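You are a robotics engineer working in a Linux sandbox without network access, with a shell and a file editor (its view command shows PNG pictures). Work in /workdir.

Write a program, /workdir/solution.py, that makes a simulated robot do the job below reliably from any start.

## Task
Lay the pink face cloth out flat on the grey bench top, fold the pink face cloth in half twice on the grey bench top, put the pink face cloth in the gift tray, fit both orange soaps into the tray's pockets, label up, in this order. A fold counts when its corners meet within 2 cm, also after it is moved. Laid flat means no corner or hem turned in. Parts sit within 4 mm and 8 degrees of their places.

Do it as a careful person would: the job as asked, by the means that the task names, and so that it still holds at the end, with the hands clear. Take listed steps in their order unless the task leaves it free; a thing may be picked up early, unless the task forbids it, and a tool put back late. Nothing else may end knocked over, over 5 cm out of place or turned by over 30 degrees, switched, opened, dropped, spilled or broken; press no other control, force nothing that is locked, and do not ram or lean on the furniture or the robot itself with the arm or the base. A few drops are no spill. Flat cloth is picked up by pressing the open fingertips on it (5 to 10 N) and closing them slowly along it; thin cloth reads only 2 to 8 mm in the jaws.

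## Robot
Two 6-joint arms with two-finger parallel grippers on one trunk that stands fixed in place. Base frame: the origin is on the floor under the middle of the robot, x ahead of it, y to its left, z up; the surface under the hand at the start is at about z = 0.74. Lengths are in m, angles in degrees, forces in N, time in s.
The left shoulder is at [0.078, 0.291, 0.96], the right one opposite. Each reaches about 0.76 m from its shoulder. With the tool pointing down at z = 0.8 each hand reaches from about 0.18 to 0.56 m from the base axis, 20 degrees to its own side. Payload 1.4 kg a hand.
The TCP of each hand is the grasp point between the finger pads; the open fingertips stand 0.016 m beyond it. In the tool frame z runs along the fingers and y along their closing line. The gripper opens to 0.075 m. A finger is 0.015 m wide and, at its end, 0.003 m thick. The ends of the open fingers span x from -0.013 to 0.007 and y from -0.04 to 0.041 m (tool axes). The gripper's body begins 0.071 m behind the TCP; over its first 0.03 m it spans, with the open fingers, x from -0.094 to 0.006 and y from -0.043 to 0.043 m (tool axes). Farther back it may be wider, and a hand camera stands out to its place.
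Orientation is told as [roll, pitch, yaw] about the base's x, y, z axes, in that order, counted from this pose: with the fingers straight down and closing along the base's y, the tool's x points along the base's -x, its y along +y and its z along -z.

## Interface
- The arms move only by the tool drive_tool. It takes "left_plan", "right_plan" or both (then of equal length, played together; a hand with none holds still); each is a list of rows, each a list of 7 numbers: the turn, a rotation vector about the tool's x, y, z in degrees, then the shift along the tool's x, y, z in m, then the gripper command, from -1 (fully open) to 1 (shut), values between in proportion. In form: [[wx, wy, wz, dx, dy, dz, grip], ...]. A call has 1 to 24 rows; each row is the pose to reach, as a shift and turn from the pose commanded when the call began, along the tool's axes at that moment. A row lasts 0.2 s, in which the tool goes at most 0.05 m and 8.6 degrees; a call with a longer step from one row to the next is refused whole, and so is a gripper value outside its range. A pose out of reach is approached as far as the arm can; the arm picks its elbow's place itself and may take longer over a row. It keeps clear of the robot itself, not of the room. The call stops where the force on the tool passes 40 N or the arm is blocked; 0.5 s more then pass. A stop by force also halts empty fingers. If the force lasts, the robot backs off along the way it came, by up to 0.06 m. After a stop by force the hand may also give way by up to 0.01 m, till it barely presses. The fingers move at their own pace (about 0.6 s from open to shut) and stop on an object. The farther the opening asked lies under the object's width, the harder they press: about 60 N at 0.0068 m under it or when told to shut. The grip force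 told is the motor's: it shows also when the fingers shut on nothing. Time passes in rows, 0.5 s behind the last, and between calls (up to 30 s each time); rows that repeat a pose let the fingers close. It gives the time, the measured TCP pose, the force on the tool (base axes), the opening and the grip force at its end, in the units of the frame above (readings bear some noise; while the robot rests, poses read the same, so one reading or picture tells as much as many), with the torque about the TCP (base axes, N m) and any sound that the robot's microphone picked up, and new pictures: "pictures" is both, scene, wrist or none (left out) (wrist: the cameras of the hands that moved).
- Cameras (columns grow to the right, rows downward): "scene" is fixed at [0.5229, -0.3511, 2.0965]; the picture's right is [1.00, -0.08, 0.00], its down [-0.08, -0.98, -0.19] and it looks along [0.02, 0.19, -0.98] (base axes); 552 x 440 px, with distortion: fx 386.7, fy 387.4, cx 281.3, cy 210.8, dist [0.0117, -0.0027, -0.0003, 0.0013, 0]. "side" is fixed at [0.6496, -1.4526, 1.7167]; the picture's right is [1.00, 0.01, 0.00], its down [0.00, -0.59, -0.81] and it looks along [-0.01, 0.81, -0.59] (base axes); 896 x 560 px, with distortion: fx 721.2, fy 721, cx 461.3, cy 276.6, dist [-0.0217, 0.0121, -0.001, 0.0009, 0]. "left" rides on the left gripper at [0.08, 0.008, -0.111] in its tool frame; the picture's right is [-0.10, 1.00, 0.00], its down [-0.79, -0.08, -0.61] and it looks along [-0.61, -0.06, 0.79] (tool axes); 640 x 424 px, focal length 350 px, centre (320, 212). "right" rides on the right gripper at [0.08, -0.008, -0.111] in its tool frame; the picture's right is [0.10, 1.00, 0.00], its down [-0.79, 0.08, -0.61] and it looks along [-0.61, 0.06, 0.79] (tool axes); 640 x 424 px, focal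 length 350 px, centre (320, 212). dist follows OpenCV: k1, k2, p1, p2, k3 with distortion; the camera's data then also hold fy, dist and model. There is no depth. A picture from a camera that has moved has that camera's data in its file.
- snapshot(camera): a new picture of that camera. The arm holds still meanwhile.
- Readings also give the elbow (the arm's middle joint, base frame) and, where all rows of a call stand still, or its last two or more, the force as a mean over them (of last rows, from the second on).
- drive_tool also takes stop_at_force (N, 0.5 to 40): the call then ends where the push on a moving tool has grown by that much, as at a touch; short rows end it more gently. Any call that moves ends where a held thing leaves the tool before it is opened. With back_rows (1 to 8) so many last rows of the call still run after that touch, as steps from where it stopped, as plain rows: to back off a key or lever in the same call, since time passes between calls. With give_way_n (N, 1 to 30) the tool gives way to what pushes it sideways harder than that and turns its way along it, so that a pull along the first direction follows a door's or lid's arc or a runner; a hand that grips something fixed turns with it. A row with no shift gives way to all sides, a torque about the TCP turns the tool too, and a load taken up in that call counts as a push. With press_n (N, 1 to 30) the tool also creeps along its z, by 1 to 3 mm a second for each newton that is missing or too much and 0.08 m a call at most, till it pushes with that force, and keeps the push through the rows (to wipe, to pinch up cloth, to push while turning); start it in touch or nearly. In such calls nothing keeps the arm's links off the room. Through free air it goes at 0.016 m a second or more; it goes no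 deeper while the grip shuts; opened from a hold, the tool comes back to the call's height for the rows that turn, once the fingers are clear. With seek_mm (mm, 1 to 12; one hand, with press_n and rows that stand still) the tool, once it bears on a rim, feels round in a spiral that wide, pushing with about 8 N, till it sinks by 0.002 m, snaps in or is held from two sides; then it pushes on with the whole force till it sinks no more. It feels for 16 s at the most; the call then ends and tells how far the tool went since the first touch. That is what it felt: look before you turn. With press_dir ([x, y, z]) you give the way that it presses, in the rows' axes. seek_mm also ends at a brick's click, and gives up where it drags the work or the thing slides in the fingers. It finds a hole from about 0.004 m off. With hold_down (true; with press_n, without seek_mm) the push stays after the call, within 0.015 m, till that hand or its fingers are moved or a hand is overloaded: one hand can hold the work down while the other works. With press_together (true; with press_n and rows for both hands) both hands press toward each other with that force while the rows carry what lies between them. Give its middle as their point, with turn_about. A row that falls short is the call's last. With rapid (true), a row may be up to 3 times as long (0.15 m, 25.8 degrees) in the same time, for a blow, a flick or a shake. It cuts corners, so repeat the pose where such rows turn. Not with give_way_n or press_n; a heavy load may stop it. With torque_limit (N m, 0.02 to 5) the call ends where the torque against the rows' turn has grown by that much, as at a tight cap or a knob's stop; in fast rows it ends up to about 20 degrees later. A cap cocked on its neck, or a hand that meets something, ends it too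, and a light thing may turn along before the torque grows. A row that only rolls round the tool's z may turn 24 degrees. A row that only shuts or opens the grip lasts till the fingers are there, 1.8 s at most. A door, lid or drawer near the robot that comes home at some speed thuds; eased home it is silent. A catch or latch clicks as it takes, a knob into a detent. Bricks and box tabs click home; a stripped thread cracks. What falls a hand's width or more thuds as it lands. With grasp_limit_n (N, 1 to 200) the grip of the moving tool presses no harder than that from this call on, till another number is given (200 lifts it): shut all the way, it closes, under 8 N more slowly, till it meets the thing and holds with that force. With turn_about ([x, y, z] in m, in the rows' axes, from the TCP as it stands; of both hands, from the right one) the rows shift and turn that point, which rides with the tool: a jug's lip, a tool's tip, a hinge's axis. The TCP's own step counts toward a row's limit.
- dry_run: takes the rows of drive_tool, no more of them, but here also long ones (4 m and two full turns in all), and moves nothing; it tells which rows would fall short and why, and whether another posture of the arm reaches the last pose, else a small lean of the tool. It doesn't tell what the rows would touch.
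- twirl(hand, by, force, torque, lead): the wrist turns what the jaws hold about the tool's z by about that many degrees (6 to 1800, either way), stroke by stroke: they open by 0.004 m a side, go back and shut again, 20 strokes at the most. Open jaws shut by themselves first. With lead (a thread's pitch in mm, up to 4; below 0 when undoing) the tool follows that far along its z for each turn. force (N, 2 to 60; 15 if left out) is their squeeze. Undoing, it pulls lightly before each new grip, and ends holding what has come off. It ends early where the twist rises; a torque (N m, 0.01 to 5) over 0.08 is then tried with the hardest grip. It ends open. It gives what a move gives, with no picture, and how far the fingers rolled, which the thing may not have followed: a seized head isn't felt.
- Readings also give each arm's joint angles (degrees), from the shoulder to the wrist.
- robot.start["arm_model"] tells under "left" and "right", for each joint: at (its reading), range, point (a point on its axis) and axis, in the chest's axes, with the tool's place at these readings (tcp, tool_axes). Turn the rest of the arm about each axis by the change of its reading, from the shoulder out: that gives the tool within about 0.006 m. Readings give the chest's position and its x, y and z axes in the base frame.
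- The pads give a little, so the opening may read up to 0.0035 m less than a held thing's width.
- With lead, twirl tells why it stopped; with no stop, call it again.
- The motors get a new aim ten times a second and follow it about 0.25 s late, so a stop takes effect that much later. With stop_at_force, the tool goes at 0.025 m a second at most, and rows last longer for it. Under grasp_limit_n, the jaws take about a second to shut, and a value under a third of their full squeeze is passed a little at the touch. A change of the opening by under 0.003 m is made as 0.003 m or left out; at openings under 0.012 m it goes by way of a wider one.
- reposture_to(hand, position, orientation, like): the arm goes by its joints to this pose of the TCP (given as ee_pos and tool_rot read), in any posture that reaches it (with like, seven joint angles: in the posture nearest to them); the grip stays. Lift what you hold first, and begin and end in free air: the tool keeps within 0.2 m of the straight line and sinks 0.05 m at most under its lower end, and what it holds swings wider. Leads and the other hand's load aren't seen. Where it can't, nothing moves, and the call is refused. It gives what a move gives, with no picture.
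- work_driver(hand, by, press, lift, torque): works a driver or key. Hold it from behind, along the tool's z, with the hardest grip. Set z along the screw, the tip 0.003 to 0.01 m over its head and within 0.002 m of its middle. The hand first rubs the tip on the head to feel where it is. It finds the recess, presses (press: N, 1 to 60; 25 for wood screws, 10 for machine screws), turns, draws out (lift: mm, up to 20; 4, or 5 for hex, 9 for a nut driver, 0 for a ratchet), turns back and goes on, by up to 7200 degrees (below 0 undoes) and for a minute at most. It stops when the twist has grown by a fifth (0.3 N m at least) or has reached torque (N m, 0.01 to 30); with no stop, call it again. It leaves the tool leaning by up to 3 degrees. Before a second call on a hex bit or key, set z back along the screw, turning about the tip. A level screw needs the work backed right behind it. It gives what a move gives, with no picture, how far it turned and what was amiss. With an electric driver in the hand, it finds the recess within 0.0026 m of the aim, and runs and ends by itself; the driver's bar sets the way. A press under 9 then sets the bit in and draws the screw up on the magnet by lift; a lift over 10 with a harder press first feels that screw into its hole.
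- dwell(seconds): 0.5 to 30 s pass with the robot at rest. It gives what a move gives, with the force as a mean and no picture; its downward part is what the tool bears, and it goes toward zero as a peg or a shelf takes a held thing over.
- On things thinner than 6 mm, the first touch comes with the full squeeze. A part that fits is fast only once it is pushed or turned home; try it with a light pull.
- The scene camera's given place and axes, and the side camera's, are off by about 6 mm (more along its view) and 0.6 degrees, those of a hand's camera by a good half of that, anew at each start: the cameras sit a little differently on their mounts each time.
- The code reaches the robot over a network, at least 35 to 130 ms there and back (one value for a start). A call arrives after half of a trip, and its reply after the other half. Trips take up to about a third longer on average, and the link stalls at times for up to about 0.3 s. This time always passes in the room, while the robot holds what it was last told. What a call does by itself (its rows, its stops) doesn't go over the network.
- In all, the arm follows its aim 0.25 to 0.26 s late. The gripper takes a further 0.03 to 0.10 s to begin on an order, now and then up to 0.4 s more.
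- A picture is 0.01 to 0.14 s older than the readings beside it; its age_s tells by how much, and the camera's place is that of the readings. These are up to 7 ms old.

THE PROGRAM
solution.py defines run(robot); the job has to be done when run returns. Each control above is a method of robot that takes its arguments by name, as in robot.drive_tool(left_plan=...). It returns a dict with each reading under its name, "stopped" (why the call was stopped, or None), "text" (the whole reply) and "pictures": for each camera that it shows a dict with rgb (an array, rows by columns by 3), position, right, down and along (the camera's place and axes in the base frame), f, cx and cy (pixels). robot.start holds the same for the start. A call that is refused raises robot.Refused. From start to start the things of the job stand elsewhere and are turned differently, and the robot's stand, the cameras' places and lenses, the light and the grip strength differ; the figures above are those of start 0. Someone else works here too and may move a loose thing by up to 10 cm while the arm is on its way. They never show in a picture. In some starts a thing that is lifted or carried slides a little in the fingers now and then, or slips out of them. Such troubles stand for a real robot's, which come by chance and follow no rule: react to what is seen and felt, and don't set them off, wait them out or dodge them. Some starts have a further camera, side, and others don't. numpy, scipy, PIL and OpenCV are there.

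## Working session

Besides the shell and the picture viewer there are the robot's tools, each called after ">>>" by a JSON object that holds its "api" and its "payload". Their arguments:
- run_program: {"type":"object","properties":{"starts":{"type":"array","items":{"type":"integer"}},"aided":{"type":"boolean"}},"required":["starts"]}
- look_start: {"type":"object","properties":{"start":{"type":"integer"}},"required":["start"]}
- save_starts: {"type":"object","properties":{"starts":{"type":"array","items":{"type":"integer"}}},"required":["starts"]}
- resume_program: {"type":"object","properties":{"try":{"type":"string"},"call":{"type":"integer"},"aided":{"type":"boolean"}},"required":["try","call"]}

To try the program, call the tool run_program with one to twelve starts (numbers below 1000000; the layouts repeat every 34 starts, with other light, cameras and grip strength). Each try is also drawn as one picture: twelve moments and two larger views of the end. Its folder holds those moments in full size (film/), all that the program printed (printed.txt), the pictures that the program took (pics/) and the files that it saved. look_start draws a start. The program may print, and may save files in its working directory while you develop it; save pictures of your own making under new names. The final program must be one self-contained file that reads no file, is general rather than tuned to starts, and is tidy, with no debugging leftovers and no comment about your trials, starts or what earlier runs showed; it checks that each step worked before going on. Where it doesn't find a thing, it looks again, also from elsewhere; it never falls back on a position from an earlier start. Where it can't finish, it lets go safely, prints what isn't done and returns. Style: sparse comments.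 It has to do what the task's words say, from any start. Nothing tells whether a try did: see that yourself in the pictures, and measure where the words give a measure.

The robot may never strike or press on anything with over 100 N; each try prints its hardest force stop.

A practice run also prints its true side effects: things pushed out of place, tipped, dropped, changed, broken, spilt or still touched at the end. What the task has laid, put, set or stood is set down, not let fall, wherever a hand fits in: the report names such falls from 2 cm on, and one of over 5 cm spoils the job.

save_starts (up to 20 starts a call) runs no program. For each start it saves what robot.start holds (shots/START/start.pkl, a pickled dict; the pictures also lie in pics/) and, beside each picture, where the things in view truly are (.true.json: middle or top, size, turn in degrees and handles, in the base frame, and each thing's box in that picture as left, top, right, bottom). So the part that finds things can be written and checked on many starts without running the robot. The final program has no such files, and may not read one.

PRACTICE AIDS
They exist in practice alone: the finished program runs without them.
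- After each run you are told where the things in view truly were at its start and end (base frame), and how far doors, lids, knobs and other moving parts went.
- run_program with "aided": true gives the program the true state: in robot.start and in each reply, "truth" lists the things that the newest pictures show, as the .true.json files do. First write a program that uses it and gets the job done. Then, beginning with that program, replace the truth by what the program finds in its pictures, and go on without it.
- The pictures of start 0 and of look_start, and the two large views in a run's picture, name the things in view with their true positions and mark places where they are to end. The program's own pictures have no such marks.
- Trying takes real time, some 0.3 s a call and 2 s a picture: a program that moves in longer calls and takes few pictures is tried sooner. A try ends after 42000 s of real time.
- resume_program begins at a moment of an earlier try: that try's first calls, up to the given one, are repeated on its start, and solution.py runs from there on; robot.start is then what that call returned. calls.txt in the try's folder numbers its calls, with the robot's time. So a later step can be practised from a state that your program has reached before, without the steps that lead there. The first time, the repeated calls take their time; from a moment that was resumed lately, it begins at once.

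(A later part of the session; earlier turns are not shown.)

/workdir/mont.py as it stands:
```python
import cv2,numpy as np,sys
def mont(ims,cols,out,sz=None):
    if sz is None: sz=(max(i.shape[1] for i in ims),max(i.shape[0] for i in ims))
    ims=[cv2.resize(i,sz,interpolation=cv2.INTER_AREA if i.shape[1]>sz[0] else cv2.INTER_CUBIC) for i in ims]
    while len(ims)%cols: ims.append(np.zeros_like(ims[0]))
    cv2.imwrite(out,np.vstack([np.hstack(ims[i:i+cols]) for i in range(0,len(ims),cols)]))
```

```bash
cd /workdir; cat src/f_soap.py src/z_dev.py src/x14.py src/x27.py; cat keys.py | head -c 600
```

```text
# ---------------------------------------------------------------- the soaps

def seat_of(tray, pocket, flip=0, lift=0.0):
    """The pose of a soap in a pocket, or `lift` above that."""
    return carried(tray, (POCKETS[pocket] + UP * (SOAP[2] - POCKET_DEPTH + lift), rz(math.radians(90 + flip))))


def hand_for(soap, held):
    """The hand's pose that puts a soap, `held` so in its frame, at a pose."""
    R = soap[1] @ held[1].T
    return soap[0] - R @ held[0], R


def misfit(soap, tray, pocket):
    """How a soap lies off its seat: the shift in the tray's axes, the yaw and the tilt."""
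    p, R = within(seat_of(tray, pocket), soap)
    return p, wrap(bearing(R[:, 0]), 180), math.degrees(math.acos(min(R[2, 2], 1)))


class Soaps:
    def __init__(self, rig):
        self.rig = rig
        self.seated = set()

    def is_placed(self, soap, tray):
        return any(norm(misfit(soap, tray, k)[0][:2]) < 0.04 for k in self.seated)

    def survey(self):
        tray = self.rig.search(find_tray, 'the tray')
        soaps = self.rig.search(lambda view: [s for s in find_soaps(view) if not self.is_placed(s, tray)], 'a soap')
        log('SURVEY', NOW[0], tray[0], round(bearing(tray[1][:, 0])), [s[0] for s in soaps], DBG); DBG.clear()  #DEV
        return tray, soaps

    def plan(self, soap, tray):
        """Hand, hold, pocket and flip with which the hand reaches both the soap and its seat."""
        def strain(hand, p, R):
            out = np.r_[unit(p[:2] - base_of(hand)[:2]), 0]
            if not reaches(hand, p, R):
                return math.inf
            return 5 * sum(not reaches(hand, p + k * out + z * UP, R)
                           for k, z in ((-0.01, -0.01), (-0.025, 0), (0.015, 0.02), (0.03, 0.04)))

        plans = []
        for hand, yaw, pitch in itertools.product(HANDS, (90, -90, 0, 180), range(-36, 41, 4)):
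            R = tool(yaw, pitch)
            held = within((-TIP * R[:, 2] + 0.009 * abs(R[2, 0]) * UP, R), (np.zeros(3), np.eye(3)))
            cost = 0.6 * abs(pitch) + 6 * (yaw % 180 == 0) + strain(hand, *hand_for(soap, held))
            for pocket, flip in itertools.product({0, 1} - self.seated, (0, 180)) if cost < math.inf else ():
                plans.append((cost + strain(hand, *hand_for(seat_of(tray, pocket, flip), held)),
                              hand, held, pocket, flip))
        plans = [p for p in plans if p[0] < math.inf]
        return min(plans, key=lambda p: p[0])[1:] if plans else None

    def reach(self, hand, soap, held, lift=0.0):
        p, R = hand_for(soap, held)
        end = tips(p, R)
        return leaning(hand, end[:2], end[2] - BENCH + lift, R)

    def bring(self, hand, pose, step=0.012, within=0.001):
        """Go to a pose with care and take a picture there."""
        done = self.rig.move({hand: [(*pose, None)]}, step=step, hold=1)
        self.rig.settle([hand], within, 3)
        self.rig.stay([hand], pictures='wrist')
        dev_show(self.rig, hand, 'bring')  #DEV
        return done

    def look_for(self, hand, soap, tray):
        """The soap nearest to where one is expected, as the hand's camera sees it, or None."""
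        view, xy = self.rig.hand_view(hand), soap[0][:2]
        rough = sorted(find_soaps(view, xy - 0.17, xy + 0.17, soap[0][2]), key=lambda s: norm(s[0] - soap[0]))
        for guess in rough + [soap]:
            found = sight_soap(view, guess)
            log('  soap', guess[0], DBG, None if found is None else dev_pose(found)); DBG.clear()  #DEV
            if found is not None and not self.is_placed(found, tray):
                flip = 180 * (found[1][:, 0] @ soap[1][:, 0] < 0)
                return found[0], found[1] @ rz(math.radians(flip))
        return None

    def take(self, hand, soap, held, tray):
        """Grip a soap and lift it; returns how it then lies in the hand and where it lay, or None."""
        rig = self.rig
        size = 2 * abs(held[1][1]) @ SOAP
        rig.travel({hand: self.reach(hand, soap, held, 0.11)}, size + 0.018,
                   then={hand: [(*self.reach(hand, soap, held, 0.075), None)]}, hold=1, pictures='wrist')
        for look in range(4):
            seen = self.look_for(hand, soap, tray)
            if seen is None:
                return None
            soap, moved = seen, norm(seen[0] - soap[0])
            if look and moved < 0.008:
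                break
            self.bring(hand, self.reach(hand, soap, held, 0.06 if moved > 0.06 else 0.026), 0.02, 0.002)
        self.bring(hand, self.reach(hand, soap, held), 0.008, 0.002)
        log('  at soap', dev_pose(within(rig.pose(hand), sight_soap(rig.hand_view(hand), soap) or soap)), 'want', dev_pose(held), DBG); DBG.clear()  #DEV
        rig.grip([hand], 0.0, hold=3, grasp_limit_n=20)
        dev_show(rig, hand, 'grip')  #DEV
        if abs(rig.width(hand) - size) > 0.006:
            return None
        rig.move({hand: [(*self.reach(hand, soap, held, 0.056), None)]}, step=0.014, hold=1, pictures='wrist')
        held = self.in_hand(hand, rig.hand_view(hand), held)
        return held and (held, soap)

    def in_hand(self, hand, view, held):
        """How the soap now lies in the hand; None if it is gone."""
        if self.rig.width(hand) < 0.03:
            return None
        pose = self.rig.pose(hand)
        seen = sight_soap(view, carried(pose, held), 0.005)
        log('  held', None if seen is None else dev_pose(within(pose, seen)), DBG); DBG.clear()  #DEV
        return held if seen is None else within(pose, seen)

    def take_stock(self, hand, held, tray):
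        """How the soap lies in the hand and where the tray is, by the last picture; None if either is lost."""
        view = self.rig.hand_view(hand)
        held = self.in_hand(hand, view, held)
        if held is None:
            return None
        view.hide(points_of(carried(self.rig.pose(hand), held), CUBE * (SOAP + 0.001)))
        tray = sight_tray(view, tray)
        log('  tray', None if tray is None else dev_pose(tray), DBG); DBG.clear()  #DEV
        return tray and (held, tray)

    def set_in(self, hand, held, tray, pocket, flip):
        """Steer the held soap over the pocket by sight and circle it in; returns the tray's pose, or None."""
        rig = self.rig

        def at(xy, height):
            p, R = seat_of(tray, pocket, flip, POCKET_DEPTH + height)
            return self.reach(hand, (p + np.r_[xy, 0], R), held)

        if not rig.travel({hand: at((0, 0), 0.037)}, hold=1, pictures='wrist'):
            return None
        looks, pushes, pushed = 0, 0, False
        while pushes < 6 and looks < 8:
            stock = self.take_stock(hand, held, tray)
            if stock is None:
                return None
            held, tray = stock
            soap = carried(rig.pose(hand), held)
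            off, yaw, tilt = misfit(soap, tray, pocket)
            log(f'  MISFIT {off * 1000} {yaw:.1f} {tilt:.1f} | {dev_misfit()}')  #DEV
            bias = 0.002 * bool(pushes) * heading(120 * pushes)
            looks += 1
            if pushed and off[2] < POCKET_DEPTH - 0.0028 and abs(off[:2]).max() < 0.0035:
                rig.grip([hand], rig.width(hand) + 0.009, hold=2)
                rig.move({hand: [(*self.reach(hand, soap, held, 0.035), None)]}, step=0.01, hold=1, pictures='wrist')
                return tray
            if pushed:
                rig.move({hand: [(*at(bias, 0.012), None)]}, step=0.01)
                looks, pushes, pushed = 0, pushes + 1, False
            elif (off[2] < POCKET_DEPTH + 0.01 and abs(yaw) < 2 + 0.5 * looks
                  and norm(soap[0][:2] - seat_of(tray, pocket)[0][:2] - bias) < 0.001 + 0.0004 * looks):
                radii = np.array([0, 2, 3, 4, 4, 5, 5, 6, 6, 7, 7, 7, 6, 5, 4, 2, 0]) / 1000
                rig.move({hand: [(*at(bias + r * heading(51 * k), -0.003 - 0.0005 * k), None)
                                 for k, r in enumerate(radii)]}, step=0.007, hold=1, pictures='wrist')
                dev_show(rig, hand, 'lower')  #DEV
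                looks, pushed = 0, True
                continue
            self.bring(hand, at(bias, 0.02 if norm(off[:2]) > 0.015 else 0.006))
        return None

    def put_back(self, hand, held, soap):
        rig = self.rig
        rig.rise([hand], 0.09)
        rig.travel({hand: self.reach(hand, soap, held, 0.05)})
        rig.move({hand: [(*self.reach(hand, soap, held, -0.002), None)]}, step=0.01, hold=1)
        rig.grip([hand], rig.width(hand) + 0.015, hold=2)

    def is_seated(self, hand, tray, pocket):
        view = self.rig.hand_view(hand)
        soap, tray = sight_soap(view, seat_of(tray, pocket), 0.004), sight_tray(view, tray)
        if soap is None or tray is None:
            log('  SEATED?', DBG); DBG.clear()  #DEV
            return False
        off, yaw, tilt = misfit(soap, tray, pocket)
        log(f'  SEATED {off * 1000} {yaw:.1f} {tilt:.1f} | {dev_misfit()}', DBG); DBG.clear()  #DEV
        return abs(off[:2]).max() < 0.004 and off[2] < 0.0025 and abs(yaw) < 6 and tilt < 10

    def move_one(self, soap, tray, hand, held, pocket, flip):
        log('PLAN', hand, dev_pose(held), pocket, flip)  #DEV
        taken = self.take(hand, soap, held, tray)
        if taken:
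            tray = self.set_in(hand, taken[0], tray, pocket, flip)
            if tray and self.is_seated(hand, tray, pocket):
                self.seated.add(pocket)
            elif self.rig.width(hand) > 0.03 and self.rig.squeeze(hand) > 3:
                self.put_back(hand, *taken)

    def fill(self):
        for _ in range(VAR.get('soap_attempts', 8)):
            tray, soaps = self.survey()
            for soap in soaps:
                plan = self.plan(soap, tray)
                if plan:
                    self.move_one(soap, tray, *plan)
                    break
            if len(self.seated) == 2:
                return
        raise Failed(f'{2 - len(self.seated)} of the soaps not seated')
import time, traceback
np.set_printoptions(precision=3, suppress=True, linewidth=220)
LOG = open('log.txt', 'w'); T0 = time.time(); TRUTH = {}; NOW = [0]; VAR = {}
def log(*a): print(*a, file=LOG, flush=True)
def dev_reply(r):
    NOW[0] = r.get('time_s', NOW[0])
    soaps = []
    for t in r.get('truth') or []:
        TRUTH[t['name']] = t
        if 'guest soap' in t['name']: soaps.append(t)
    if soaps: TRUTH['soaps'] = soaps
    extra = [l for l in r['text'].split('\n') if l.startswith(('stopped', 'left hand', 'right hand', 'sound', 'heard'))]
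    if extra: log('  |', str(extra)[:230])
def dev_show(rig, hands, tag):
    for h in ([hands] if isinstance(hands, str) else hands):
        p, R = rig.pose(h); L = rig.reply
        log(f"  {tag:7s} t={L['time_s']:.0f} {h[0]} p={p} e={((p - rig.arms[h].goal[0]) * 1000).round(1)} rot={np.round(L[h + '_tool_rot'])} F={np.round(L.get(h + '_mean force', L[h + '_wrist_force']))} w={L[h + '_width']} ff={L[h + '_finger_force']}")
def dev_side(rig):
    try: dev_reply(rig.robot.snapshot(camera='side'))
    except Exception: pass
def dev_outline(o):
    c = TRUTH.get('pink face cloth'); s = ''
    if c:
        oc = np.array(c['own_corners']); s = f"open={c['lies_open']} top={c['top_z']} oc={oc.round(3).tolist()}"
    log(f"LOOK t={NOW[0]:.0f}/{time.time() - T0:.0f} area={o.area / CLOTH ** 2:.2f} angles={[round(k.angle) for k in o.corners]} {s}")
def dev_gaps(tag, u, v):
    c = TRUTH.get('pink face cloth')
    if not c: return
    oc = np.array(c['own_corners']); B = np.array([u, v])
    log('GAPS', tag, ' '.join(f"{i}-{j}:{((B @ (oc[i, :2] - oc[j, :2])) * 1000).round().astype(int).tolist()}" for i, j in ((1, 0), (2, 3), (0, 3), (1, 2))), 'z', ((oc[:, 2] - BENCH) * 1000).round().astype(int).tolist(), 'max', round(1000 * max(norm(a[:2] - b[:2]) for a in oc for b in oc)))
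def which(robot):
    k = np.array(robot.start['pictures']['scene']['position'])
    return min(KEYS, key=lambda i: np.linalg.norm(KEYS[i] - k))

def dev_pose(pose): return f"{(pose[0] * 1000).round(1)} {Rot.from_matrix(pose[1]).as_euler('xyz', degrees=True).round(1)}".replace('  ', ' ')
def dev_misfit():
    t = TRUTH.get('wooden gift tray')
    if not t: return ''
    tray = level_pose(t['centre'], 0.772, t['yaw'])
    fits = [(misfit(level_pose(s['centre'], s['centre'][2], s['yaw']), tray, k), s['tilt']) for s in TRUTH.get('soaps', []) for k in (0, 1)]
    return ' '.join(f"true {(f[0][0] * 1000).round(1)} {f[0][1]:.0f} {f[1]}" for f in fits if norm(f[0][0][:2]) < 0.04) + f" tray {t['centre'][:2]} {t['yaw']}"

def dev_resync(rig):
    for h in HANDS:
        R = tool(55 * SIGN[h]); p = over((0.21, 0.53 * SIGN[h]), 0.17, R)
        rig.reply = rig.robot.reposture_to(hand=h, position=p.tolist(), orientation=Rot.from_matrix(R @ DOWN).as_euler('xyz', degrees=True).tolist())
        rig.arms[h].sent = rig.arms[h].goal = (p, R)
def true_pairs(u, v):
    """fold 1: {hand: top - bottom}"""
    oc = np.array(TRUTH['pink face cloth']['own_corners']); k = np.argsort(-oc[:, :2] @ v); out = {}
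    for h, pair in zip(HANDS, (k[:2], k[2:])):
        b, t = pair[np.argsort(oc[pair, 2])]; out[h] = (t, b)
    return out
def dev_state(tag, u, v):
    c = TRUTH['pink face cloth']; oc = np.array(c['own_corners']); B = np.array([u, v]); P = VAR.get('pairs')
    if not P: return
    r = lambda a: np.round(np.asarray(a) * 1000).astype(int).tolist()
    A, Bq, C, D = P['right'][1], P['right'][0], P['left'][0], P['left'][1]
    d = lambda i, j: r(B @ (oc[i, :2] - oc[j, :2]))
    far = norm(oc[A, :2] - oc[D, :2]) > 0.15
    log('ST', tag, f"B-A{d(Bq, A)} C-D{d(C, D)}" if far else f"B{d(Bq, A)} C{d(C, A)} D{d(D, A)} max={round(1000 * max(norm(a[:2] - b[:2]) for a in oc for b in oc))}",
        'z', r(oc[[A, Bq, C, D], 2] - BENCH), 'A', r(B @ oc[A, :2]), *(['D', r(B @ oc[D, :2])] if far else []), 'top', r(c['top_z'] - BENCH), f't={NOW[0]:.0f}')
    SHOTS.append((NOW[0], tag, oc[[A, Bq, C, D]].tolist())); __import__('json').dump(SHOTS, open('shots.json', 'w'))
SHOTS = []
dev_gaps = dev_state
def dev_track(tag, job, u, v):
    """own corners (ordered as at the flat look) and fingertips, in u, v"""
    oc = np.array(TRUTH['pink face cloth']['own_corners'])[VAR['order']]; B = np.array([u, v])
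    r = lambda a: np.round(np.asarray(a) * 1000).astype(int).tolist()
    f = lambda p: r(np.r_[B @ p[:2], p[2] - BENCH])
    log('TR', tag, 'L tip', f(tips(*job.rig.pose('left'))), 'C', f(oc[0]), 'D', f(oc[3]), 'sh', r(B @ job.shift['left']), '| R tip', f(tips(*job.rig.pose('right'))), 'B', f(oc[1]), 'A', f(oc[2]), 'sh', r(B @ job.shift['right']), 'top', r(TRUTH['pink face cloth']['top_z'] - BENCH))
def dev_order(quad):
    oc = np.array(TRUTH['pink face cloth']['own_corners'])[:, :2]
    VAR['order'] = k = [int(np.argmin(np.linalg.norm((oc - oc.mean(0)) - (q - quad.mean(0)), axis=1))) for q in quad]
    VAR['pairs'] = dict(left=(k[0], k[3]), right=(k[1], k[2]))
def dev_bite(job, spots, u, v):
    job.rig.stay(HANDS, pictures='wrist'); dev_reply(job.rig.robot.snapshot(camera='scene')); dev_track('pinch', job, u, v)
    oc = np.array(TRUTH['pink face cloth']['own_corners'])[VAR['order']]
    log('BITE', *[f"{h[0]} gauged {(s.at - s.mark) @ u * 1000:.0f} true {265 - (oc[j, :2] - oc[i, :2]) @ u * 1000:.0f}" for (h, s), (i, j) in zip(spots.items(), ((0, 3), (1, 2)))])
def dev_view(job, tag, hand, xy, way):
    P = VAR['pairs']; oc = np.array(TRUTH['pink face cloth']['own_corners'])[[P['right'][1], P['right'][0], P['left'][0], P['left'][1]]]
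    rig = job.rig; pic = dict(rig.reply['pictures'][hand]); pic['rgb'] = np.asarray(pic['rgb'], np.uint8)
    __import__('pickle').dump(dict(pic=pic, pose=rig.pose(hand), hand=hand, xy=xy + job.shift[hand], way=way, oc=oc, mounts=rig.arms[hand].mounts, floor=job.floor[hand]), open(f'view_{tag}_{NOW[0]:.0f}.pkl', 'wb'))
    log('  view', tag, hand)

def defaults():
    VAR.update(k=1, attempts=10, corner=15, soap_attempts=5, feel=4.0, bias={1:0.001,2:0.001,4:-0.003}, post=0.01,
               o=-0.0105, past=-0.005, single=0.003, skew=-0.002, slide=0.115, top=0.145, topx=-0.04, push1=6.0, step1=0.003, d1=0.027, s1=0.022, shut=0.0012,
               d2=0.034, s2=0.05, step2=0.006, out2=20, past2=0.003, u2=0.007, push2=8.0,
               d3=0.04, s3=0.055, step3=0.012, back3=0.02, push3=8.0, low3=0.01, off=0.015, gap=0.03, travel=0.108, end3=0.014, butt=0,
               lay={1:((0.06,(0.11,0.085),(0.1,0.06)),(0.04,(0.062,0.075),(0.04,0.068)),(0.02,(0.022,0.055),(0.012,0.04))),
                    2:((0.06,(0.062,0.088)),(0.04,(0.042,0.08),(0.022,0.062)),(0.02,(0.011,0.045)))})
def views(job, targets, u, v, tag, slopes):
    for slope in slopes:
        goals={h:job.outlook(h,xy,way,slope,0.17) for h,(xy,way) in targets.items()}; goals={h:g for h,g in goals.items() if g}
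        if goals and job.rig.travel(goals,SPAN,hold=1,pictures='wrist'): dev_state(f'{tag}{slope}',u,v)
        else: log('  no view',tag,slope)
def run(robot):
    try: main(robot)
    except Exception: log('  | EXC',traceback.format_exc()[-600:])
STARTS=[0,1,6,7,11,13,14,16,17,20,21,23]
def view(job,tag,xy,way,slopes,hands):
    for slope in slopes:
        for h in hands:
            for off in (0,-15,15):
                g=job.outlook(h,xy,heading(bearing(way)+off),slope,0.16)
                if g and job.rig.travel({h:(g[0]+0.04*UP,g[1])},SPAN,then={h:[(*g,None)]},hold=1,pictures='wrist'):
                    dev_view(job,tag,h,xy,way); job.rig.rise([h],0.1); return h
    log('  no view',tag)
def main(robot):
    dev_reply(robot.start); n=which(robot); i=STARTS.index(n) if n in STARTS else 0; defaults()
    V=dict(travel=[0.1,0.115][i%2],end3=[0.012,0.02][i//2%2],attempts=8); VAR.update(V); log('VAR',V)
    rig=Rig(robot); job=Cloth(rig)
    for _ in range(2):
        VAR['pairs']=None
        o=job.spread(); q,u,v=job.frame_of(o)
        job.first_fold(o); o=job.look()
        if o.area<0.58*CLOTH**2: break
    else: return
    q,u,v=job.frame_of(o); dev_state('fold1',u,v)
    for k in range(3):
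        job.second_fold(o,0.0058 if k<2 else 0.003); o=job.look(); dev_state('fold2',u,v)
        if o.area<0.45*CLOTH**2: break
    if o.area>0.37*CLOTH**2: return
    q,u,v=job.frame_of(o)
    view(job,'packR',q[2],v,(28,36,45),['right']); rig.park(['right']); inward=-v
    o,inward=job.present(o,inward); q,u,v=job.frame_of(o,inward)
    view(job,'packL',q[3],-v,(28,36,45),['left']); rig.park(['left'])
    if NOW[0]<350:
        job.stow(o,inward,True); o=job.look(); q,u,v=job.frame_of(o,inward); dev_state('stow',u,v)
        view(job,'packL',q[3],-v,(28,36,45),['left']); rig.park(['left'])
    T=[dict(gap=0.03,travel=0.108),dict(gap=0.012,butt=0.027,travel=0.108),dict(gap=-0.012,travel=0.082)][i%3]; VAR.update(T); log('VAR',T)
    for _ in range(2):
        o,inward=job.present(o,inward)
        w=job.stow(o,inward); o=job.look(); dev_state('stow',w,left_of(w))
        log('off centre',np.array([w,left_of(w)])@(o.centre-points_of(job.tray,BED)[:2]),'area',round(o.area/CLOTH**2,3),'overhang',round(job.overhang(o),3))
        if job.overhang(o)<0.06: break
    else: return
    q,u,v=job.frame_of(o,w); side=left_of(w)
    view(job,'tray',q[3],-side,(52,62),['right','left']); rig.park()
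    if NOW[0]>540: return
    rel=o.points-points_of(job.tray,BED)[:2]
    move=(HALF_BED+[0.012,0.006,0.006][i%3]-np.percentile(rel@w,93))*w+(HALF_BED+0.012-np.percentile(rel@side,93))*side
    log('CORNER',move.round(3),job.tray[0].round(3))
    try: job.slide('right',q,q.mean(0),v,q.mean(0)+move,wrap(bearing(w)-bearing(u)),0.005)
    except Failed as e: log('NOTE',e)
    o=job.look(); dev_state('square',w,side); log('  tray now',job.tray[0].round(3))
    q,u,v=job.frame_of(o,w)
    if NOW[0]>520: return
    lv,push=[(0.014,0),(0.009,0),(0.004,4)][i//4]
    job.shake_out(o,'right',q[3],unit(-u-v),job.floor['right']+0.005+lv,push); VAR['pairs']=None
    for _ in range(3):
        o=job.look()
        if NOW[0]>520 or o.is_flat() or job.overhang(o)<0.06: return
        move,*d=next(job.moves(o)); move(o,*d)
    job.look()
KEYS= {0: [0.5229, -0.3511, 2.0965], 1: [0.714, -0.3639, 2.1057], 2: [0.797, -0.1178, 2.093], 3: [0.4942, 0.3049, 2.0258], 4: [0.6223, -0.3479, 2.1127], 5: [0.4034, -0.0348, 2.1077], 6: [0.5946, 0.2754, 2.0359], 7: [0.5277, 0.2607, 2.0621], 8: [0.7397, -0.2101, 2.1163], 9: [0.6429, -0.1826, 2.1044], 10: [0.7607, 0.1437, 2.0873], 11: [0.8035, 0.1129, 2.0745], 12: [0.7441, -0.4067, 2.0466], 13: [0.3264, -0.0575, 2.0821], 14: [0.7221, 0.1651, 2.0787], 15: [0.4911, -0.2925, 2.0989], 16: [0.6945, -0.3607, 2.138], 17: [0.5243, -0.3061, 2.1474], 18: [0.1679, 0.4354, 2.1281], 19: [0.8094, 0.187, 2.070
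```

```bash
cd /workdir; ls runs | sed 's/_start.*//' | uniq | tr '\n' ' '; echo; awk '/def stow/,/def overhang/' runs/028_start10/solution.py | head -120; echo ------; awk '/# Stowing/,/def overhang/' v/e_cloth_037.py
```

```text
003 004 005 006 007 008 009 010 011 012 013 014 015 016 017 018 019 020 021 022 023 024 025 026 027 028 029 030 031 032 033 034 035 036 037 038 039 040 
    def stow(self, outline):
        """Take the packet by its open side and draw it down into the tray."""
        log('STOW')  #DEV
        rig, hand = self.rig, 'right'
        quad, u, v = self.frame_of(outline)
        bite = VAR['d3']
        at = quad[2] + VAR['s3'] * unit(quad[1] - quad[2]) + bite * v
        azimuth = bearing(self.tray[0] - base_of(hand)) + 35

        def landing(tray, at):
            trail, overhang = heading(azimuth + wrap(bearing(tray[1][:, 0]) - azimuth, 90)), quad.mean(0) - at
            return points_of(tray, BED)[:2] - (overhang @ v + VAR['back3']) * trail + (overhang @ u) * left_of(trail), trail

        end, trail = landing(self.tray, at)
        poses = (at - 0.025 * v, bearing(u), 8), (at, bearing(u), 40), (end, bearing(trail) - 90, VAR['out3'])
        turns = self.steady(hand, *poses) or self.steady(hand, *poses[:2])
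        if not turns:
            raise Failed('the folded cloth is out of reach')
        spot = Spot(at, quad[2] - 0.03 * u, turn_of(math.radians(8) * np.r_[-u, 0]) @ turns[0], v, VAR['step3'])
        leant = turn_of(math.radians(VAR['out3']) * np.r_[u, 0]) @ spot.R

        def down(tray, stops):
            end, trail = landing(tray, spot.at)
            return ({hand: [(end + x * trail, *rest) for x, *rest in stops]},
                    {hand: rz(math.radians(bearing(trail) - bearing(v))) @ leant})

        rig.travel({hand: self.paths(*down(self.tray, [(0.02, 0.1)]))[hand][0][:2]}, 0.06, hold=1, pictures='wrist')
        shift = np.r_[self.shift[hand], 0]
        seen = sight_tray(rig.hand_view(hand), (self.tray[0] + shift, self.tray[1]))
        log('  tray', None if seen is None else (seen[0] - self.tray[0] - shift) * 1000); DBG.clear()  #DEV
        if self.pinch(quad, {hand: spot}, bite + 0.018, 4, True, push=VAR['push3']):
            tray = self.tray if seen is None else (seen[0] - np.r_[self.shift[hand], 0], seen[1])
            rig.stay([hand], pictures='wrist')  #DEV
            dev_gaps('held', u, v)  #DEV
            if (self.carry({hand: [(spot.at + 0.005 * v, 0.05, None, spot.stop(0, 0)[3]), (spot.at + 0.025 * v, 0.1), (spot.at + 0.02 * v, 0.15)]},
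                           {hand: leant}, pictures='wrist')
                    and self.carry(*down(tray, [(VAR['down'][0][0], 0.15)]), 0.025, hold=1, pictures='wrist')):
                dev_side(rig)  #DEV
                if self.carry(*down(tray, VAR['down']), 0.014, hold=1, pictures='wrist'):
                    VAR['uv'] = -left_of(trail), trail; dev_gaps('down', *VAR['uv'])  #DEV
                    end, trail = landing(tray, spot.at)
                    pin = Spot(end, None, rz(math.radians(bearing(trail) - bearing(v))) @ spot.R, trail, VAR['unstep3'])
                    pin.trim, width = spot.trim, bite + 0.016
                    self.carry({hand: [pin.stop(0.011, VAR['low3'] + 0.007)[:2] + (None, pin.stop(0.011, 0)[3])]}, None, 0.008, hold=1, pictures='wrist')
                    dev_gaps('low', *VAR['uv']); dev_show(rig, hand, 'low')  #DEV
                    self.unroll({hand: pin}, VAR['low3'], width, lambda w: 0.0, VAR['unpush'])
        self.let_go([hand], 0.05)

# ---------------------------------------------------------------- the soaps

def seat_of(tray, pocket, flip=0, lift=0.0):
    """The pose of a soap in a pocket, or `lift` above that."""
    return carried(tray, (POCKETS[pocket] + UP * (SOAP[2] - POCKET_DEPTH + lift), rz(math.radians(90 + flip))))


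def hand_for(soap, held):
    """The hand's pose that puts a soap, `held` so in its frame, at a pose."""
    R = soap[1] @ held[1].T
    return soap[0] - R @ held[0], R


def misfit(soap, tray, pocket):
    """How a soap lies off its seat: the shift in the tray's axes, the yaw and the tilt."""
    p, R = within(seat_of(tray, pocket), soap)
    return p, wrap(bearing(R[:, 0]), 180), math.degrees(math.acos(min(R[2, 2], 1)))


class Soaps:
    def __init__(self, rig):
        self.rig = rig
        self.seated = set()

    def is_placed(self, soap, tray):
        return any(norm(misfit(soap, tray, k)[0][:2]) < 0.04 for k in self.seated)

    def survey(self):
        tray = self.rig.search(find_tray, 'the tray')
        soaps = self.rig.search(lambda view: [s for s in find_soaps(view) if not self.is_placed(s, tray)], 'a soap')
        log('SURVEY', NOW[0], tray[0], round(bearing(tray[1][:, 0])), [s[0] for s in soaps], DBG); DBG.clear()  #DEV
        return tray, soaps

    def plan(self, soap, tray):
        """Hand, hold, pocket and flip with which the hand reaches both the soap and its seat."""
        def strain(hand, p, R):
            out = np.r_[unit(p[:2] - base_of(hand)[:2]), 0]
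            if not reaches(hand, p, R):
                return math.inf
            return 5 * sum(not reaches(hand, p + k * out + z * UP, R)
                           for k, z in ((-0.01, -0.01), (-0.025, 0), (0.015, 0.02), (0.03, 0.04)))

        plans = []
        for hand, yaw, pitch in itertools.product(HANDS, (90, -90, 0, 180), range(-36, 41, 4)):
            R = tool(yaw, pitch)
            held = within((-TIP * R[:, 2] + 0.009 * abs(R[2, 0]) * UP, R), (np.zeros(3), np.eye(3)))
            cost = 0.6 * abs(pitch) + 6 * (yaw % 180 == 0) + strain(hand, *hand_for(soap, held))
            for pocket, flip in itertools.product({0, 1} - self.seated, (0, 180)) if cost < math.inf else ():
                plans.append((cost + strain(hand, *hand_for(seat_of(tray, pocket, flip), held)),
                              hand, held, pocket, flip))
        plans = [p for p in plans if p[0] < math.inf]
        return min(plans, key=lambda p: p[0])[1:] if plans else None

    def reach(self, hand, soap, held, lift=0.0):
        p, R = hand_for(soap, held)
        end = tips(p, R)
        return leaning(hand, end[:2], end[2] - BENCH + lift, R)

    def bring(self, hand, pose, step=0.012, within=0.001):
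        """Go to a pose with care and take a picture there."""
        done = self.rig.move({hand: [(*pose, None)]}, step=step, hold=1)
        self.rig.settle([hand], within, 3)
        self.rig.stay([hand], pictures='wrist')
        dev_show(self.rig, hand, 'bring')  #DEV
        return done

    def look_for(self, hand, soap, tray):
        """The soap nearest to where one is expected, as the hand's camera sees it, or None."""
        view, xy = self.rig.hand_view(hand), soap[0][:2]
        rough = sorted(find_soaps(view, xy - 0.17, xy + 0.17, soap[0][2]), key=lambda s: norm(s[0] - soap[0]))
        for guess in rough + [soap]:
            found = sight_soap(view, guess)
------
```

```bash
cd /workdir; for d in runs/028_*; do echo == $d; grep -E "^(ST|GAPS|VAR|STOW|off centre)|pinch  " $d/log.txt | awk '/STOW/{f=1} f' | cut -c1-170 | head -14; done
```

```text
== runs/028_start10
STOW
  pinch   t=235 r p=[0.442 0.011 0.762] e=[ 4.4 -3.7 10. ] rot=[48.  2. -4.] F=[-6. -5. 15.] w=0.0085 ff=50.5
ST held B[1, -5] C[18, -5] D[6, 2] max=19 z [3, 6, 28, 29] A [483, 19] top 45 t=236
ST down B[18, 7] C[28, 9] D[17, 17] max=30 z [28, 32, 57, 56] A [556, 272] top 60 t=246
ST low B[16, 8] C[26, 13] D[14, 21] max=30 z [24, 31, 56, 54] A [565, 268] top 60 t=247
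ST stow B[7, 7] C[16, 7] D[8, 19] max=21 z [8, 20, 44, 45] A [576, 257] top 50 t=255
off centre 0.03 -0.004 7 area 0.267
ST tray38 B[7, 7] C[16, 7] D[8, 19] max=21 z [8, 20, 44, 45] A [576, 257] top 50 t=260
ST tray55 B[7, 7] C[16, 7] D[8, 19] max=21 z [8, 20, 44, 45] A [576, 257] top 50 t=261
== runs/028_start12
STOW
  pinch   t=255 r p=[0.477 0.069 0.764] e=[  5.6 -18.2  12.5] rot=[50. -9.  2.] F=[ -5. -11.  19.] w=0.0109 ff=52.6
ST held B[-19, 6] C[7, 4] D[12, -7] max=34 z [6, 20, 20, 46] A [515, -42] top 46 t=256
ST down B[-21, 9] C[5, 9] D[17, 6] max=37 z [27, 40, 42, 67] A [335, 329] top 67 t=266
ST low B[-20, 11] C[5, 10] D[17, 11] max=37 z [30, 40, 42, 68] A [334, 336] top 68 t=268
ST stow B[-25, 4] C[1, 7] D[6, 17] max=34 z [38, 46, 41, 51] A [350, 288] top 62 t=275
off centre 0.03 -0.041 -7 area 0.222
ST tray38 B[-25, 4] C[1, 7] D[6, 17] max=34 z [38, 46, 41, 51] A [350, 288] top 62 t=279
ST tray55 B[-25, 4] C[1, 7] D[6, 17] max=34 z [38, 46, 41, 51] A [350, 288] top 62 t=281
== runs/028_start19
STOW
  pinch   t=228 r p=[0.42  0.052 0.759] e=[ 1.5 -3.   6.7] rot=[47. -2.  0.] F=[ 0. -4. 15.] w=0.0108 ff=54.1
ST held B[-6, -4] C[0, 6] D[6, 20] max=26 z [3, 5, 31, 31] A [482, 12] top 38 t=229
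ST down B[7, 11] C[13, 23] D[20, 37] max=42 z [20, 29, 57, 57] A [610, -171] top 57 t=239
ST low B[7, 11] C[17, 28] D[24, 38] max=45 z [17, 28, 56, 52] A [601, -176] top 56 t=240
ST stow B[4, 13] C[2, 22] D[12, 40] max=42 z [8, 19, 34, 44] A [615, -188] top 50 t=247
off centre 0.021 -0.005 -3 area 0.26
ST tray38 B[4, 13] C[2, 22] D[12, 40] max=42 z [8, 19, 34, 44] A [615, -188] top 50 t=252
ST tray55 B[4, 13] C[2, 22] D[12, 40] max=42 z [8, 19, 34, 44] A [615, -188] top 50 t=254
== runs/028_start2
STOW
  pinch   t=222 r p=[0.399 0.026 0.756] e=[  2.6 -12.4   3.2] rot=[ 40. -12.  -1.] F=[ -5. -10.  18.] w=0.0082 ff=49.4
ST held B[-3, -2] C[-18, -9] D[53, 101] max=117 z [3, 10, 40, 3] A [444, 117] top 40 t=223
ST down B[-3, -4] C[-17, -13] D[37, 122] max=145 z [27, 41, 71, 32] A [644, -120] top 71 t=233
ST low B[-4, 1] C[-18, 2] D[38, 132] max=141 z [17, 26, 56, 31] A [643, -130] top 56 t=235
ST stow B-A[8, 5] C-D[-46, -153] z [8, 23, 37, 31] A [653, -150] D [682, 4] top 55 t=243
off centre -0.001 0.003 20 area 0.295
== runs/028_start22
STOW
  pinch   t=361 r p=[0.408 0.021 0.757] e=[  1.1 -12.6   4.1] rot=[44.  1. -6.] F=[ -6. -10.  18.] w=0.0108 ff=52.2
ST held B[-10, 7] C[-10, 5] D[-13, 4] max=14 z [3, 8, 15, 38] A [460, 65] top 40 t=362
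ST down B[0, 15] C[-2, 13] D[-4, 17] max=17 z [23, 31, 39, 65] A [672, -39] top 65 t=373
ST low B[6, 21] C[4, 22] D[3, 30] max=30 z [14, 26, 35, 59] A [661, -47] top 59 t=374
ST stow B[1, 14] C[-6, 8] D[-6, 18] max=19 z [8, 14, 18, 30] A [675, -55] top 47 t=382
off centre 0.03 0.006 1 area 0.247
ST tray38 B[1, 14] C[-6, 8] D[-6, 18] max=19 z [8, 14, 18, 30] A [675, -55] top 47 t=386
ST tray55 B[1, 14] C[-6, 8] D[-6, 18] max=19 z [8, 14, 18, 30] A [675, -55] top 47 t=388
== runs/028_start26
== runs/028_start3
STOW
ST stow B[0, -6] C[-11, -12] D[13, 29] max=47 z [3, 11, 20, 7] A [314, 367] top 52 t=335
off centre -0.236 0.109 -24 area 0.214
ST tray38 B[0, -6] C[-11, -12] D[13, 29] max=47 z [3, 11, 20, 7] A [314, 367] top 52 t=341
ST tray55 B[0, -6] C[-11, -12] D[13, 29] max=47 z [3, 11, 20, 7] A [314, 367] top 52 t=343
== runs/028_start33
STOW
  pinch   t=362 r p=[0.489 0.024 0.76 ] e=[  4.  -21.    7.7] rot=[ 46. -10.  -3.] F=[ -6. -10.  19.] w=0.0104 ff=50.4
ST held B[2, 1] C[17, -5] D[34, 11] max=35 z [3, 10, 26, 29] A [522, -69] top 39 t=363
ST down B[3, 4] C[16, 1] D[31, 14] max=34 z [21, 35, 56, 56] A [581, -21] top 61 t=373
ST low B[3, 7] C[15, 5] D[32, 17] max=36 z [16, 31, 52, 51] A [580, -30] top 57 t=374
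ST stow B[1, -6] C[11, -8] D[27, 7] max=29 z [8, 15, 28, 32] A [585, -34] top 51 t=381
off centre 0.021 -0.001 5 area 0.278
ST tray38 B[1, -6] C[11, -8] D[27, 7] max=29 z [8, 15, 28, 32] A [585, -34] top 51 t=386
ST tray55 B[1, -6] C[11, -8] D[27, 7] max=29 z [8, 15, 28, 32] A [585, -34] top 51 t=388
== runs/028_start4
STOW
  pinch   t=206 r p=[0.443 0.049 0.76 ] e=[  3.2 -17.8   7.3] rot=[45. -5. -1.] F=[ -4. -11.  20.] w=0.0105 ff=50.5
ST held B[-12, 2] C[-2, -1] D[7, 11] max=21 z [3, 7, 34, 35] A [506, -5] top 41 t=208
ST down B[-2, 11] C[4, 10] D[16, 23] max=28 z [24, 32, 60, 58] A [348, 385] top 60 t=217
ST low B[-2, 13] C[4, 18] D[15, 28] max=32 z [24, 30, 57, 52] A [349, 384] top 58 t=218
ST stow B[5, 9] C[7, 7] D[17, 20] max=26 z [8, 15, 25, 26] A [350, 375] top 49 t=226
off centre 0.018 0.006 10 area 0.254
ST tray38 B[5, 9] C[7, 7] D[17, 20] max=26 z [8, 15, 25, 26] A [350, 375] top 49 t=230
ST tray55 B[5, 9] C[7, 7] D[17, 20] max=26 z [8, 15, 25, 26] A [350, 375] top 49 t=231
== runs/028_start5
STOW
  pinch   t=227 r p=[0.44  0.003 0.755] e=[  4.1 -21.1   2.1] rot=[42. -1. -4.] F=[ -7. -11.  18.] w=0.0084 ff=55.3
ST held B[7, -2] C[15, 16] D[15, 33] max=36 z [5, 14, 28, 26] A [482, 0] top 48 t=228
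ST down B[8, -1] C[18, 18] D[28, 130] max=133 z [30, 37, 48, 34] A [653, -54] top 69 t=237
ST low B[8, -1] C[17, 17] D[36, 127] max=132 z [31, 37, 48, 37] A [645, -53] top 60 t=238
ST stow B-A[9, -9] C-D[-16, -129] z [8, 24, 39, 38] A [659, -83] D [681, 72] top 54 t=246
off centre 0.029 -0.011 3 area 0.325
ST tray38 B-A[9, -9] C-D[-16, -129] z [8, 24, 39, 38] A [659, -83] D [681, 72] top 54 t=251
ST tray55 B-A[9, -9] C-D[-16, -129] z [8, 24, 39, 38] A [659, -83] D [681, 72] top 54 t=253
== runs/028_start8
STOW
  pinch   t=209 r p=[0.486 0.031 0.754] e=[  2.5 -21.9   2.3] rot=[ 44. -13.  -6.] F=[ -4. -10.  17.] w=0.0104 ff=53.2
ST held B[-6, 1] C[-3, -4] D[2, 4] max=9 z [3, 8, 14, 34] A [530, -50] top 42 t=210
ST down B[0, 5] C[3, 0] D[5, 8] max=10 z [28, 36, 45, 65] A [642, -195] top 65 t=220
ST low B[2, 11] C[6, 7] D[7, 19] max=20 z [25, 33, 41, 61] A [638, -202] top 61 t=222
ST stow B[2, 16] C[3, 10] D[5, 23] max=24 z [8, 16, 23, 28] A [642, -219] top 50 t=229
off centre 0.014 0.001 4 area 0.254
ST tray38 B[2, 16] C[3, 10] D[5, 23] max=24 z [8, 16, 23, 28] A [642, -219] top 50 t=234
ST tray55 B[2, 16] C[3, 10] D[5, 23] max=24 z [8, 16, 23, 28] A [642, -219] top 50 t=236
== runs/028_start9
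STOW
  pinch   t=297 r p=[0.39  0.138 0.753] e=[ 3.6 -8.2  0.5] rot=[ 45. -10. -26.] F=[ -8. -12.  19.] w=0.0102 ff=47.7
ST held B[5, -10] C[-6, -9] D[-15, -3] max=21 z [3, 3, 9, 40] A [382, 253] top 40 t=298
ST down B[61, -18] C[46, -20] D[36, -9] max=64 z [8, 33, 36, 65] A [389, 404] top 65 t=307
ST low B[69, -9] C[49, -16] D[40, 1] max=69 z [8, 35, 40, 69] A [389, 404] top 69 t=308
ST stow B[66, -19] C[57, -32] D[45, -18] max=68 z [7, 38, 35, 38] A [390, 403] top 48 t=317
off centre 0.03 0.006 13 area 0.249
ST tray38 B[66, -19] C[57, -32] D[45, -18] max=68 z [7, 38, 35, 38] A [390, 403] top 48 t=322
ST tray55 B[66, -19] C[57, -32] D[45, -18] max=68 z [7, 38, 35, 38] A [390, 403] top 48 t=324
```

```bash
cd /workdir; cat mm.py; cat al.py; ls runs/028_start4 runs/028_start4/pics | tail -40; grep -n "VAR" runs/028_start4/log.txt | head; grep -n "d3=" runs/028_start4/solution.py
```

```text
import cv2,sys
from mont import mont
ims=[]
for a in sys.argv[2:]:
    run,*ns=a.split(',')
    for n in ns:
        import glob
        f=glob.glob(f'runs/{run}/pics/{n}*.png')[0]; im=cv2.imread(f)
        if 'scene' in f:
            import numpy as np
            h=cv2.cvtColor(im,cv2.COLOR_BGR2LAB)[...,1].astype(int); h=cv2.blur(h.astype(np.float32),(15,15)); y,x=np.unravel_index(h.argmax(),h.shape)
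            im=cv2.resize(cv2.getRectSubPix(im,(150,100),(float(x),float(y))),(640,424),interpolation=cv2.INTER_CUBIC)
        elif 'side' not in f: im=im[::-1,::-1].copy()
        cv2.putText(im,run[4:]+' '+n,(3,24),0,0.8,(0,0,255),2); ims.append(im)
mont(ims,int(sys.argv[1]),'v/m0.png',(400,265))
import cv2,sys,glob
from mont import mont
d='runs/'+sys.argv[1]; fs=sorted(glob.glob(f'{d}/pics/*_{sys.argv[2]}.png')); a,b=int(sys.argv[3]),int(sys.argv[4]); fs=fs[a:b if b else None]; ims=[]
for f in fs:
    im=cv2.imread(f)[::-1,::-1].copy(); cv2.putText(im,f.split('/')[-1][:3],(3,24),0,0.8,(0,0,255),2); ims.append(im)
mont(ims,4,'v/m0.png',(400,265))
200_right.json
200_right.png
204_scene.json
204_scene.png
206_right.json
206_right.png
211_right.json
211_right.png
215_right.json
215_right.png
217_right.json
217_right.png
219_right.json
219_right.png
225_right.json
225_right.png
226_right.json
226_right.png
228_right.json
228_right.png
232_scene.json
232_scene.png
234_right.json
234_right.png
236_right.json
236_right.png
238_right.json
238_right.png
240_right.json
240_right.png
242_right.json
242_right.png
248_right.json
248_right.png
253_right.json
253_right.png
254_right.json
254_right.png
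257_right.json
257_right.png
1:VAR {'low1': 0}
1721:               d3=0.046, step3=0.012, out3=35, back3=-0.005, s3=0.045, push3=8.0, down=[(0.06,0.15),(0.055,0.105),(0.035,0.07),(0.012,0.046),(0.002,0.032)], unstep3=0.006, low3=0.013)
```

```bash
cd /workdir; for d in runs/040_*; do echo == $d; grep -E "^ST (fold1|fold2)" $d/log.txt | cut -c1-170; done; cat fake.py
```

```text
== runs/040_start0
ST fold1 B-A[2, -4] C-D[8, -7] z [3, 14, 16, 3] A [452, 21] D [432, 288] top 24 t=139
ST fold2 B[2, -5] C[5, -7] D[-4, 8] max=17 z [3, 8, 19, 25] A [452, 24] top 46 t=177
== runs/040_start1
== runs/040_start11
ST fold1 B-A[3, -8] C-D[3, -8] z [3, 15, 17, 3] A [462, 13] D [462, 272] top 23 t=104
ST fold2 B[3, -7] C[16, -11] D[8, 2] max=19 z [3, 8, 15, 28] A [470, 12] top 39 t=143
== runs/040_start13
ST fold1 B-A[-11, -18] C-D[14, -25] z [3, 13, 6, 3] A [469, 37] D [457, 301] top 24 t=181
ST fold2 B-A[-11, -17] C-D[16, -19] z [3, 13, 8, 3] A [467, 43] D [453, 307] top 24 t=204
ST fold2 B-A[-11, -17] C-D[14, -15] z [3, 13, 10, 3] A [469, 49] D [453, 313] top 23 t=226
ST fold2 B[-11, -16] C[13, -3] D[6, 7] max=29 z [3, 5, 11, 21] A [465, 59] top 42 t=267
== runs/040_start14
ST fold1 B-A[-7, -11] C-D[8, -14] z [3, 14, 14, 3] A [471, 41] D [462, 304] top 22 t=110
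ST fold2 B[-8, -10] C[12, -13] D[6, -3] max=19 z [3, 7, 9, 27] A [464, 43] top 40 t=148
== runs/040_start16
ST fold1 B-A[0, -10] C-D[3, -14] z [3, 11, 12, 4] A [469, -3] D [456, 264] top 25 t=117
ST fold2 B-A[-1, -10] C-D[3, -9] z [3, 11, 12, 3] A [467, 6] D [456, 271] top 23 t=141
ST fold2 B[-1, -10] C[-1, -12] D[-8, 3] max=17 z [3, 8, 16, 24] A [475, 12] top 38 t=182
== runs/040_start17
ST fold1 B-A[-9, -7] C-D[-5, -10] z [3, 15, 16, 3] A [495, -24] D [482, 237] top 22 t=112
ST fold2 B[-8, -7] C[5, -6] D[8, 3] max=20 z [3, 10, 19, 26] A [495, -17] top 40 t=152
== runs/040_start20
ST fold1 B-A[10, -8] C-D[29, -14] z [3, 20, 5, 4] A [462, 80] D [455, 344] top 29 t=119
ST fold2 B[7, -11] C[11, -9] D[-19, -6] max=31 z [3, 9, 18, 33] A [466, 94] top 40 t=160
== runs/040_start21
ST fold1 B-A[-5, -10] C-D[1, -11] z [3, 14, 17, 4] A [449, -5] D [445, 259] top 24 t=129
ST fold2 B-A[-5, -10] C-D[-3, -8] z [3, 14, 10, 3] A [452, 10] D [445, 272] top 22 t=156
ST fold2 B-A[-5, -8] C-D[-2, -6] z [3, 15, 10, 3] A [451, 20] D [445, 284] top 22 t=184
ST fold2 B[-4, -7] C[12, -7] D[9, 7] max=19 z [3, 9, 18, 20] A [454, 22] top 37 t=222
== runs/040_start23
ST fold1 B-A[19, 6] C-D[20, 1] z [3, 3, 6, 3] A [520, -77] D [510, 191] top 22 t=127
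ST fold2 B[22, 5] C[34, -1] D[16, 16] max=34 z [3, 3, 4, 25] A [524, -66] top 39 t=170
== runs/040_start6
ST fold1 B-A[-6, -4] C-D[-7, -6] z [3, 13, 17, 3] A [471, -53] D [468, 207] top 21 t=229
ST fold2 B[-4, 0] C[-13, -12] D[-4, 7] max=21 z [3, 9, 19, 25] A [479, -46] top 39 t=268
== runs/040_start7
ST fold1 B-A[4, -8] C-D[21, -10] z [3, 11, 5, 3] A [458, 49] D [451, 310] top 24 t=121
ST fold2 B[6, -10] C[19, -16] D[7, 5] max=25 z [3, 8, 10, 25] A [445, 49] top 41 t=158
# dry check: kinematic robot with a painted flat cloth
import pickle,json,sys,numpy as np,cv2
G={}; exec(open('solution.py').read(),G); globals().update({k:v for k,v in G.items() if not k.startswith('__')})
import os
SEQ=eval(os.environ.get('SEQ','[0,1,2,3,4]'))
class Fake:
    class Refused(Exception): pass
    def __init__(s,n):
        s.start=pickle.load(open(f'shots/{n}/start.pkl','rb')); s.start['truth']=json.load(open(f'shots/{n}/pics/000_scene.true.json'))['things']; s.st=dict(s.start); s.looks=0
        s.polys=[None,[(.54,.28),(.30,.27),(.29,.02),(.46,.04),(.53,.15)],[(.575,.283),(.31,.283),(.31,.018),(.575,.018)],[(.47,.283),(.335,.283),(.335,.018),(.47,.018)],[(.47,.15),(.335,.15),(.335,.018),(.47,.018)]]
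        v=View(s.start['pictures']['scene']); v.balance(); o=find_cloth(v); s.polys[0]=o.points; t=find_tray(v); G['find_tray']=lambda view:t
    def paint(s,cam):
        cam=dict(cam); im=np.full(cam['rgb'].shape,150,np.uint8); P=np.array(s.polys[SEQ[min(max(s.looks-1,0),len(SEQ)-1)]]); P=np.vstack([np.linspace(a,b,30) for a,b in zip(P,np.roll(P,-1,0))])
        cv2.fillPoly(im,[np.clip(View(cam).pixels(np.c_[P,np.full(len(P),0.743)]),-5000,5000).astype(np.int32)],(220,160,162)); cam['rgb']=im; return cam
    def drive_tool(s,**k):
        s.st=dict(s.st); s.st['text']=''; s.st['pictures']={}
        for h in('left','right'):
            if h+'_plan' in k:
                rows=np.array(k[h+'_plan']); assert len(rows)<=24
                assert np.linalg.norm(np.diff(np.vstack([np.zeros(3),rows[:,3:6]]),axis=0),axis=1).max()<=(0.15 if k.get("rapid") else 0.05)
                R=Rot.from_euler('xyz',s.st[h+'_tool_rot'],degrees=True).as_matrix()@DOWN; r=rows[-1]
                p=np.array(s.st[h+'_ee_pos'])+R@r[3:6]; R=R@Rot.from_rotvec(r[:3],degrees=True).as_matrix()
                s.st[h+'_ee_pos']=list(p); s.st[h+'_tool_rot']=list(Rot.from_matrix(R@DOWN).as_euler('xyz',degrees=True))
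                s.st[h+'_width']=max(float(os.environ.get("W",0.008)),(1-r[6])/2*SPAN); s.st[h+'_finger_force']=50*(r[6]>0.9)
                if k.get('pictures'):
                    g=SIGN[h]; A=np.array([[-0.10*g,1,0],[-.79,-.08*g,-.61],[-.61,-.06*g,.79]])@R.T
                    s.st['pictures'][h]=s.paint(dict(s.start['pictures'][h],position=p+R@[0.08,0.008*g,-0.111],right=A[0],down=A[1],along=A[2]))
        s.st['time_s']+=0.2*len(rows)+0.6
        return s.st
    def reposture_to(s,hand,position,orientation):
        s.st=dict(s.st); s.st[hand+'_ee_pos']=position; s.st[hand+'_tool_rot']=orientation; return s.st
    def dry_run(s,**k):
        assert all(len(v)<=24 for v in k.values()); return dict(text='every row is in reach')
    def snapshot(s,camera):
        s.looks+=camera=='scene'; return dict(truth=s.start['truth'],text='',pictures={camera:s.paint(s.start['pictures'][camera])})
for n in map(int,sys.argv[1:]):
    f=Fake(n); G['run'](f); print(n,f.st['time_s'])
```

```bash
cd /workdir; python3 mm.py 4 028_start4,215_r,219_r,225_r,226_r,228_r,232_s,234_r,238_r 028_start8,2[0-9][0-9]_r 2>&1 | tail -2; python3 mm.py 4 028_start4,211_r,215_r,217_r,219_r,225_r,226_r,228_r,232_s,234_r,236_r,238_r,240_r
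```

```text
(no output)
```

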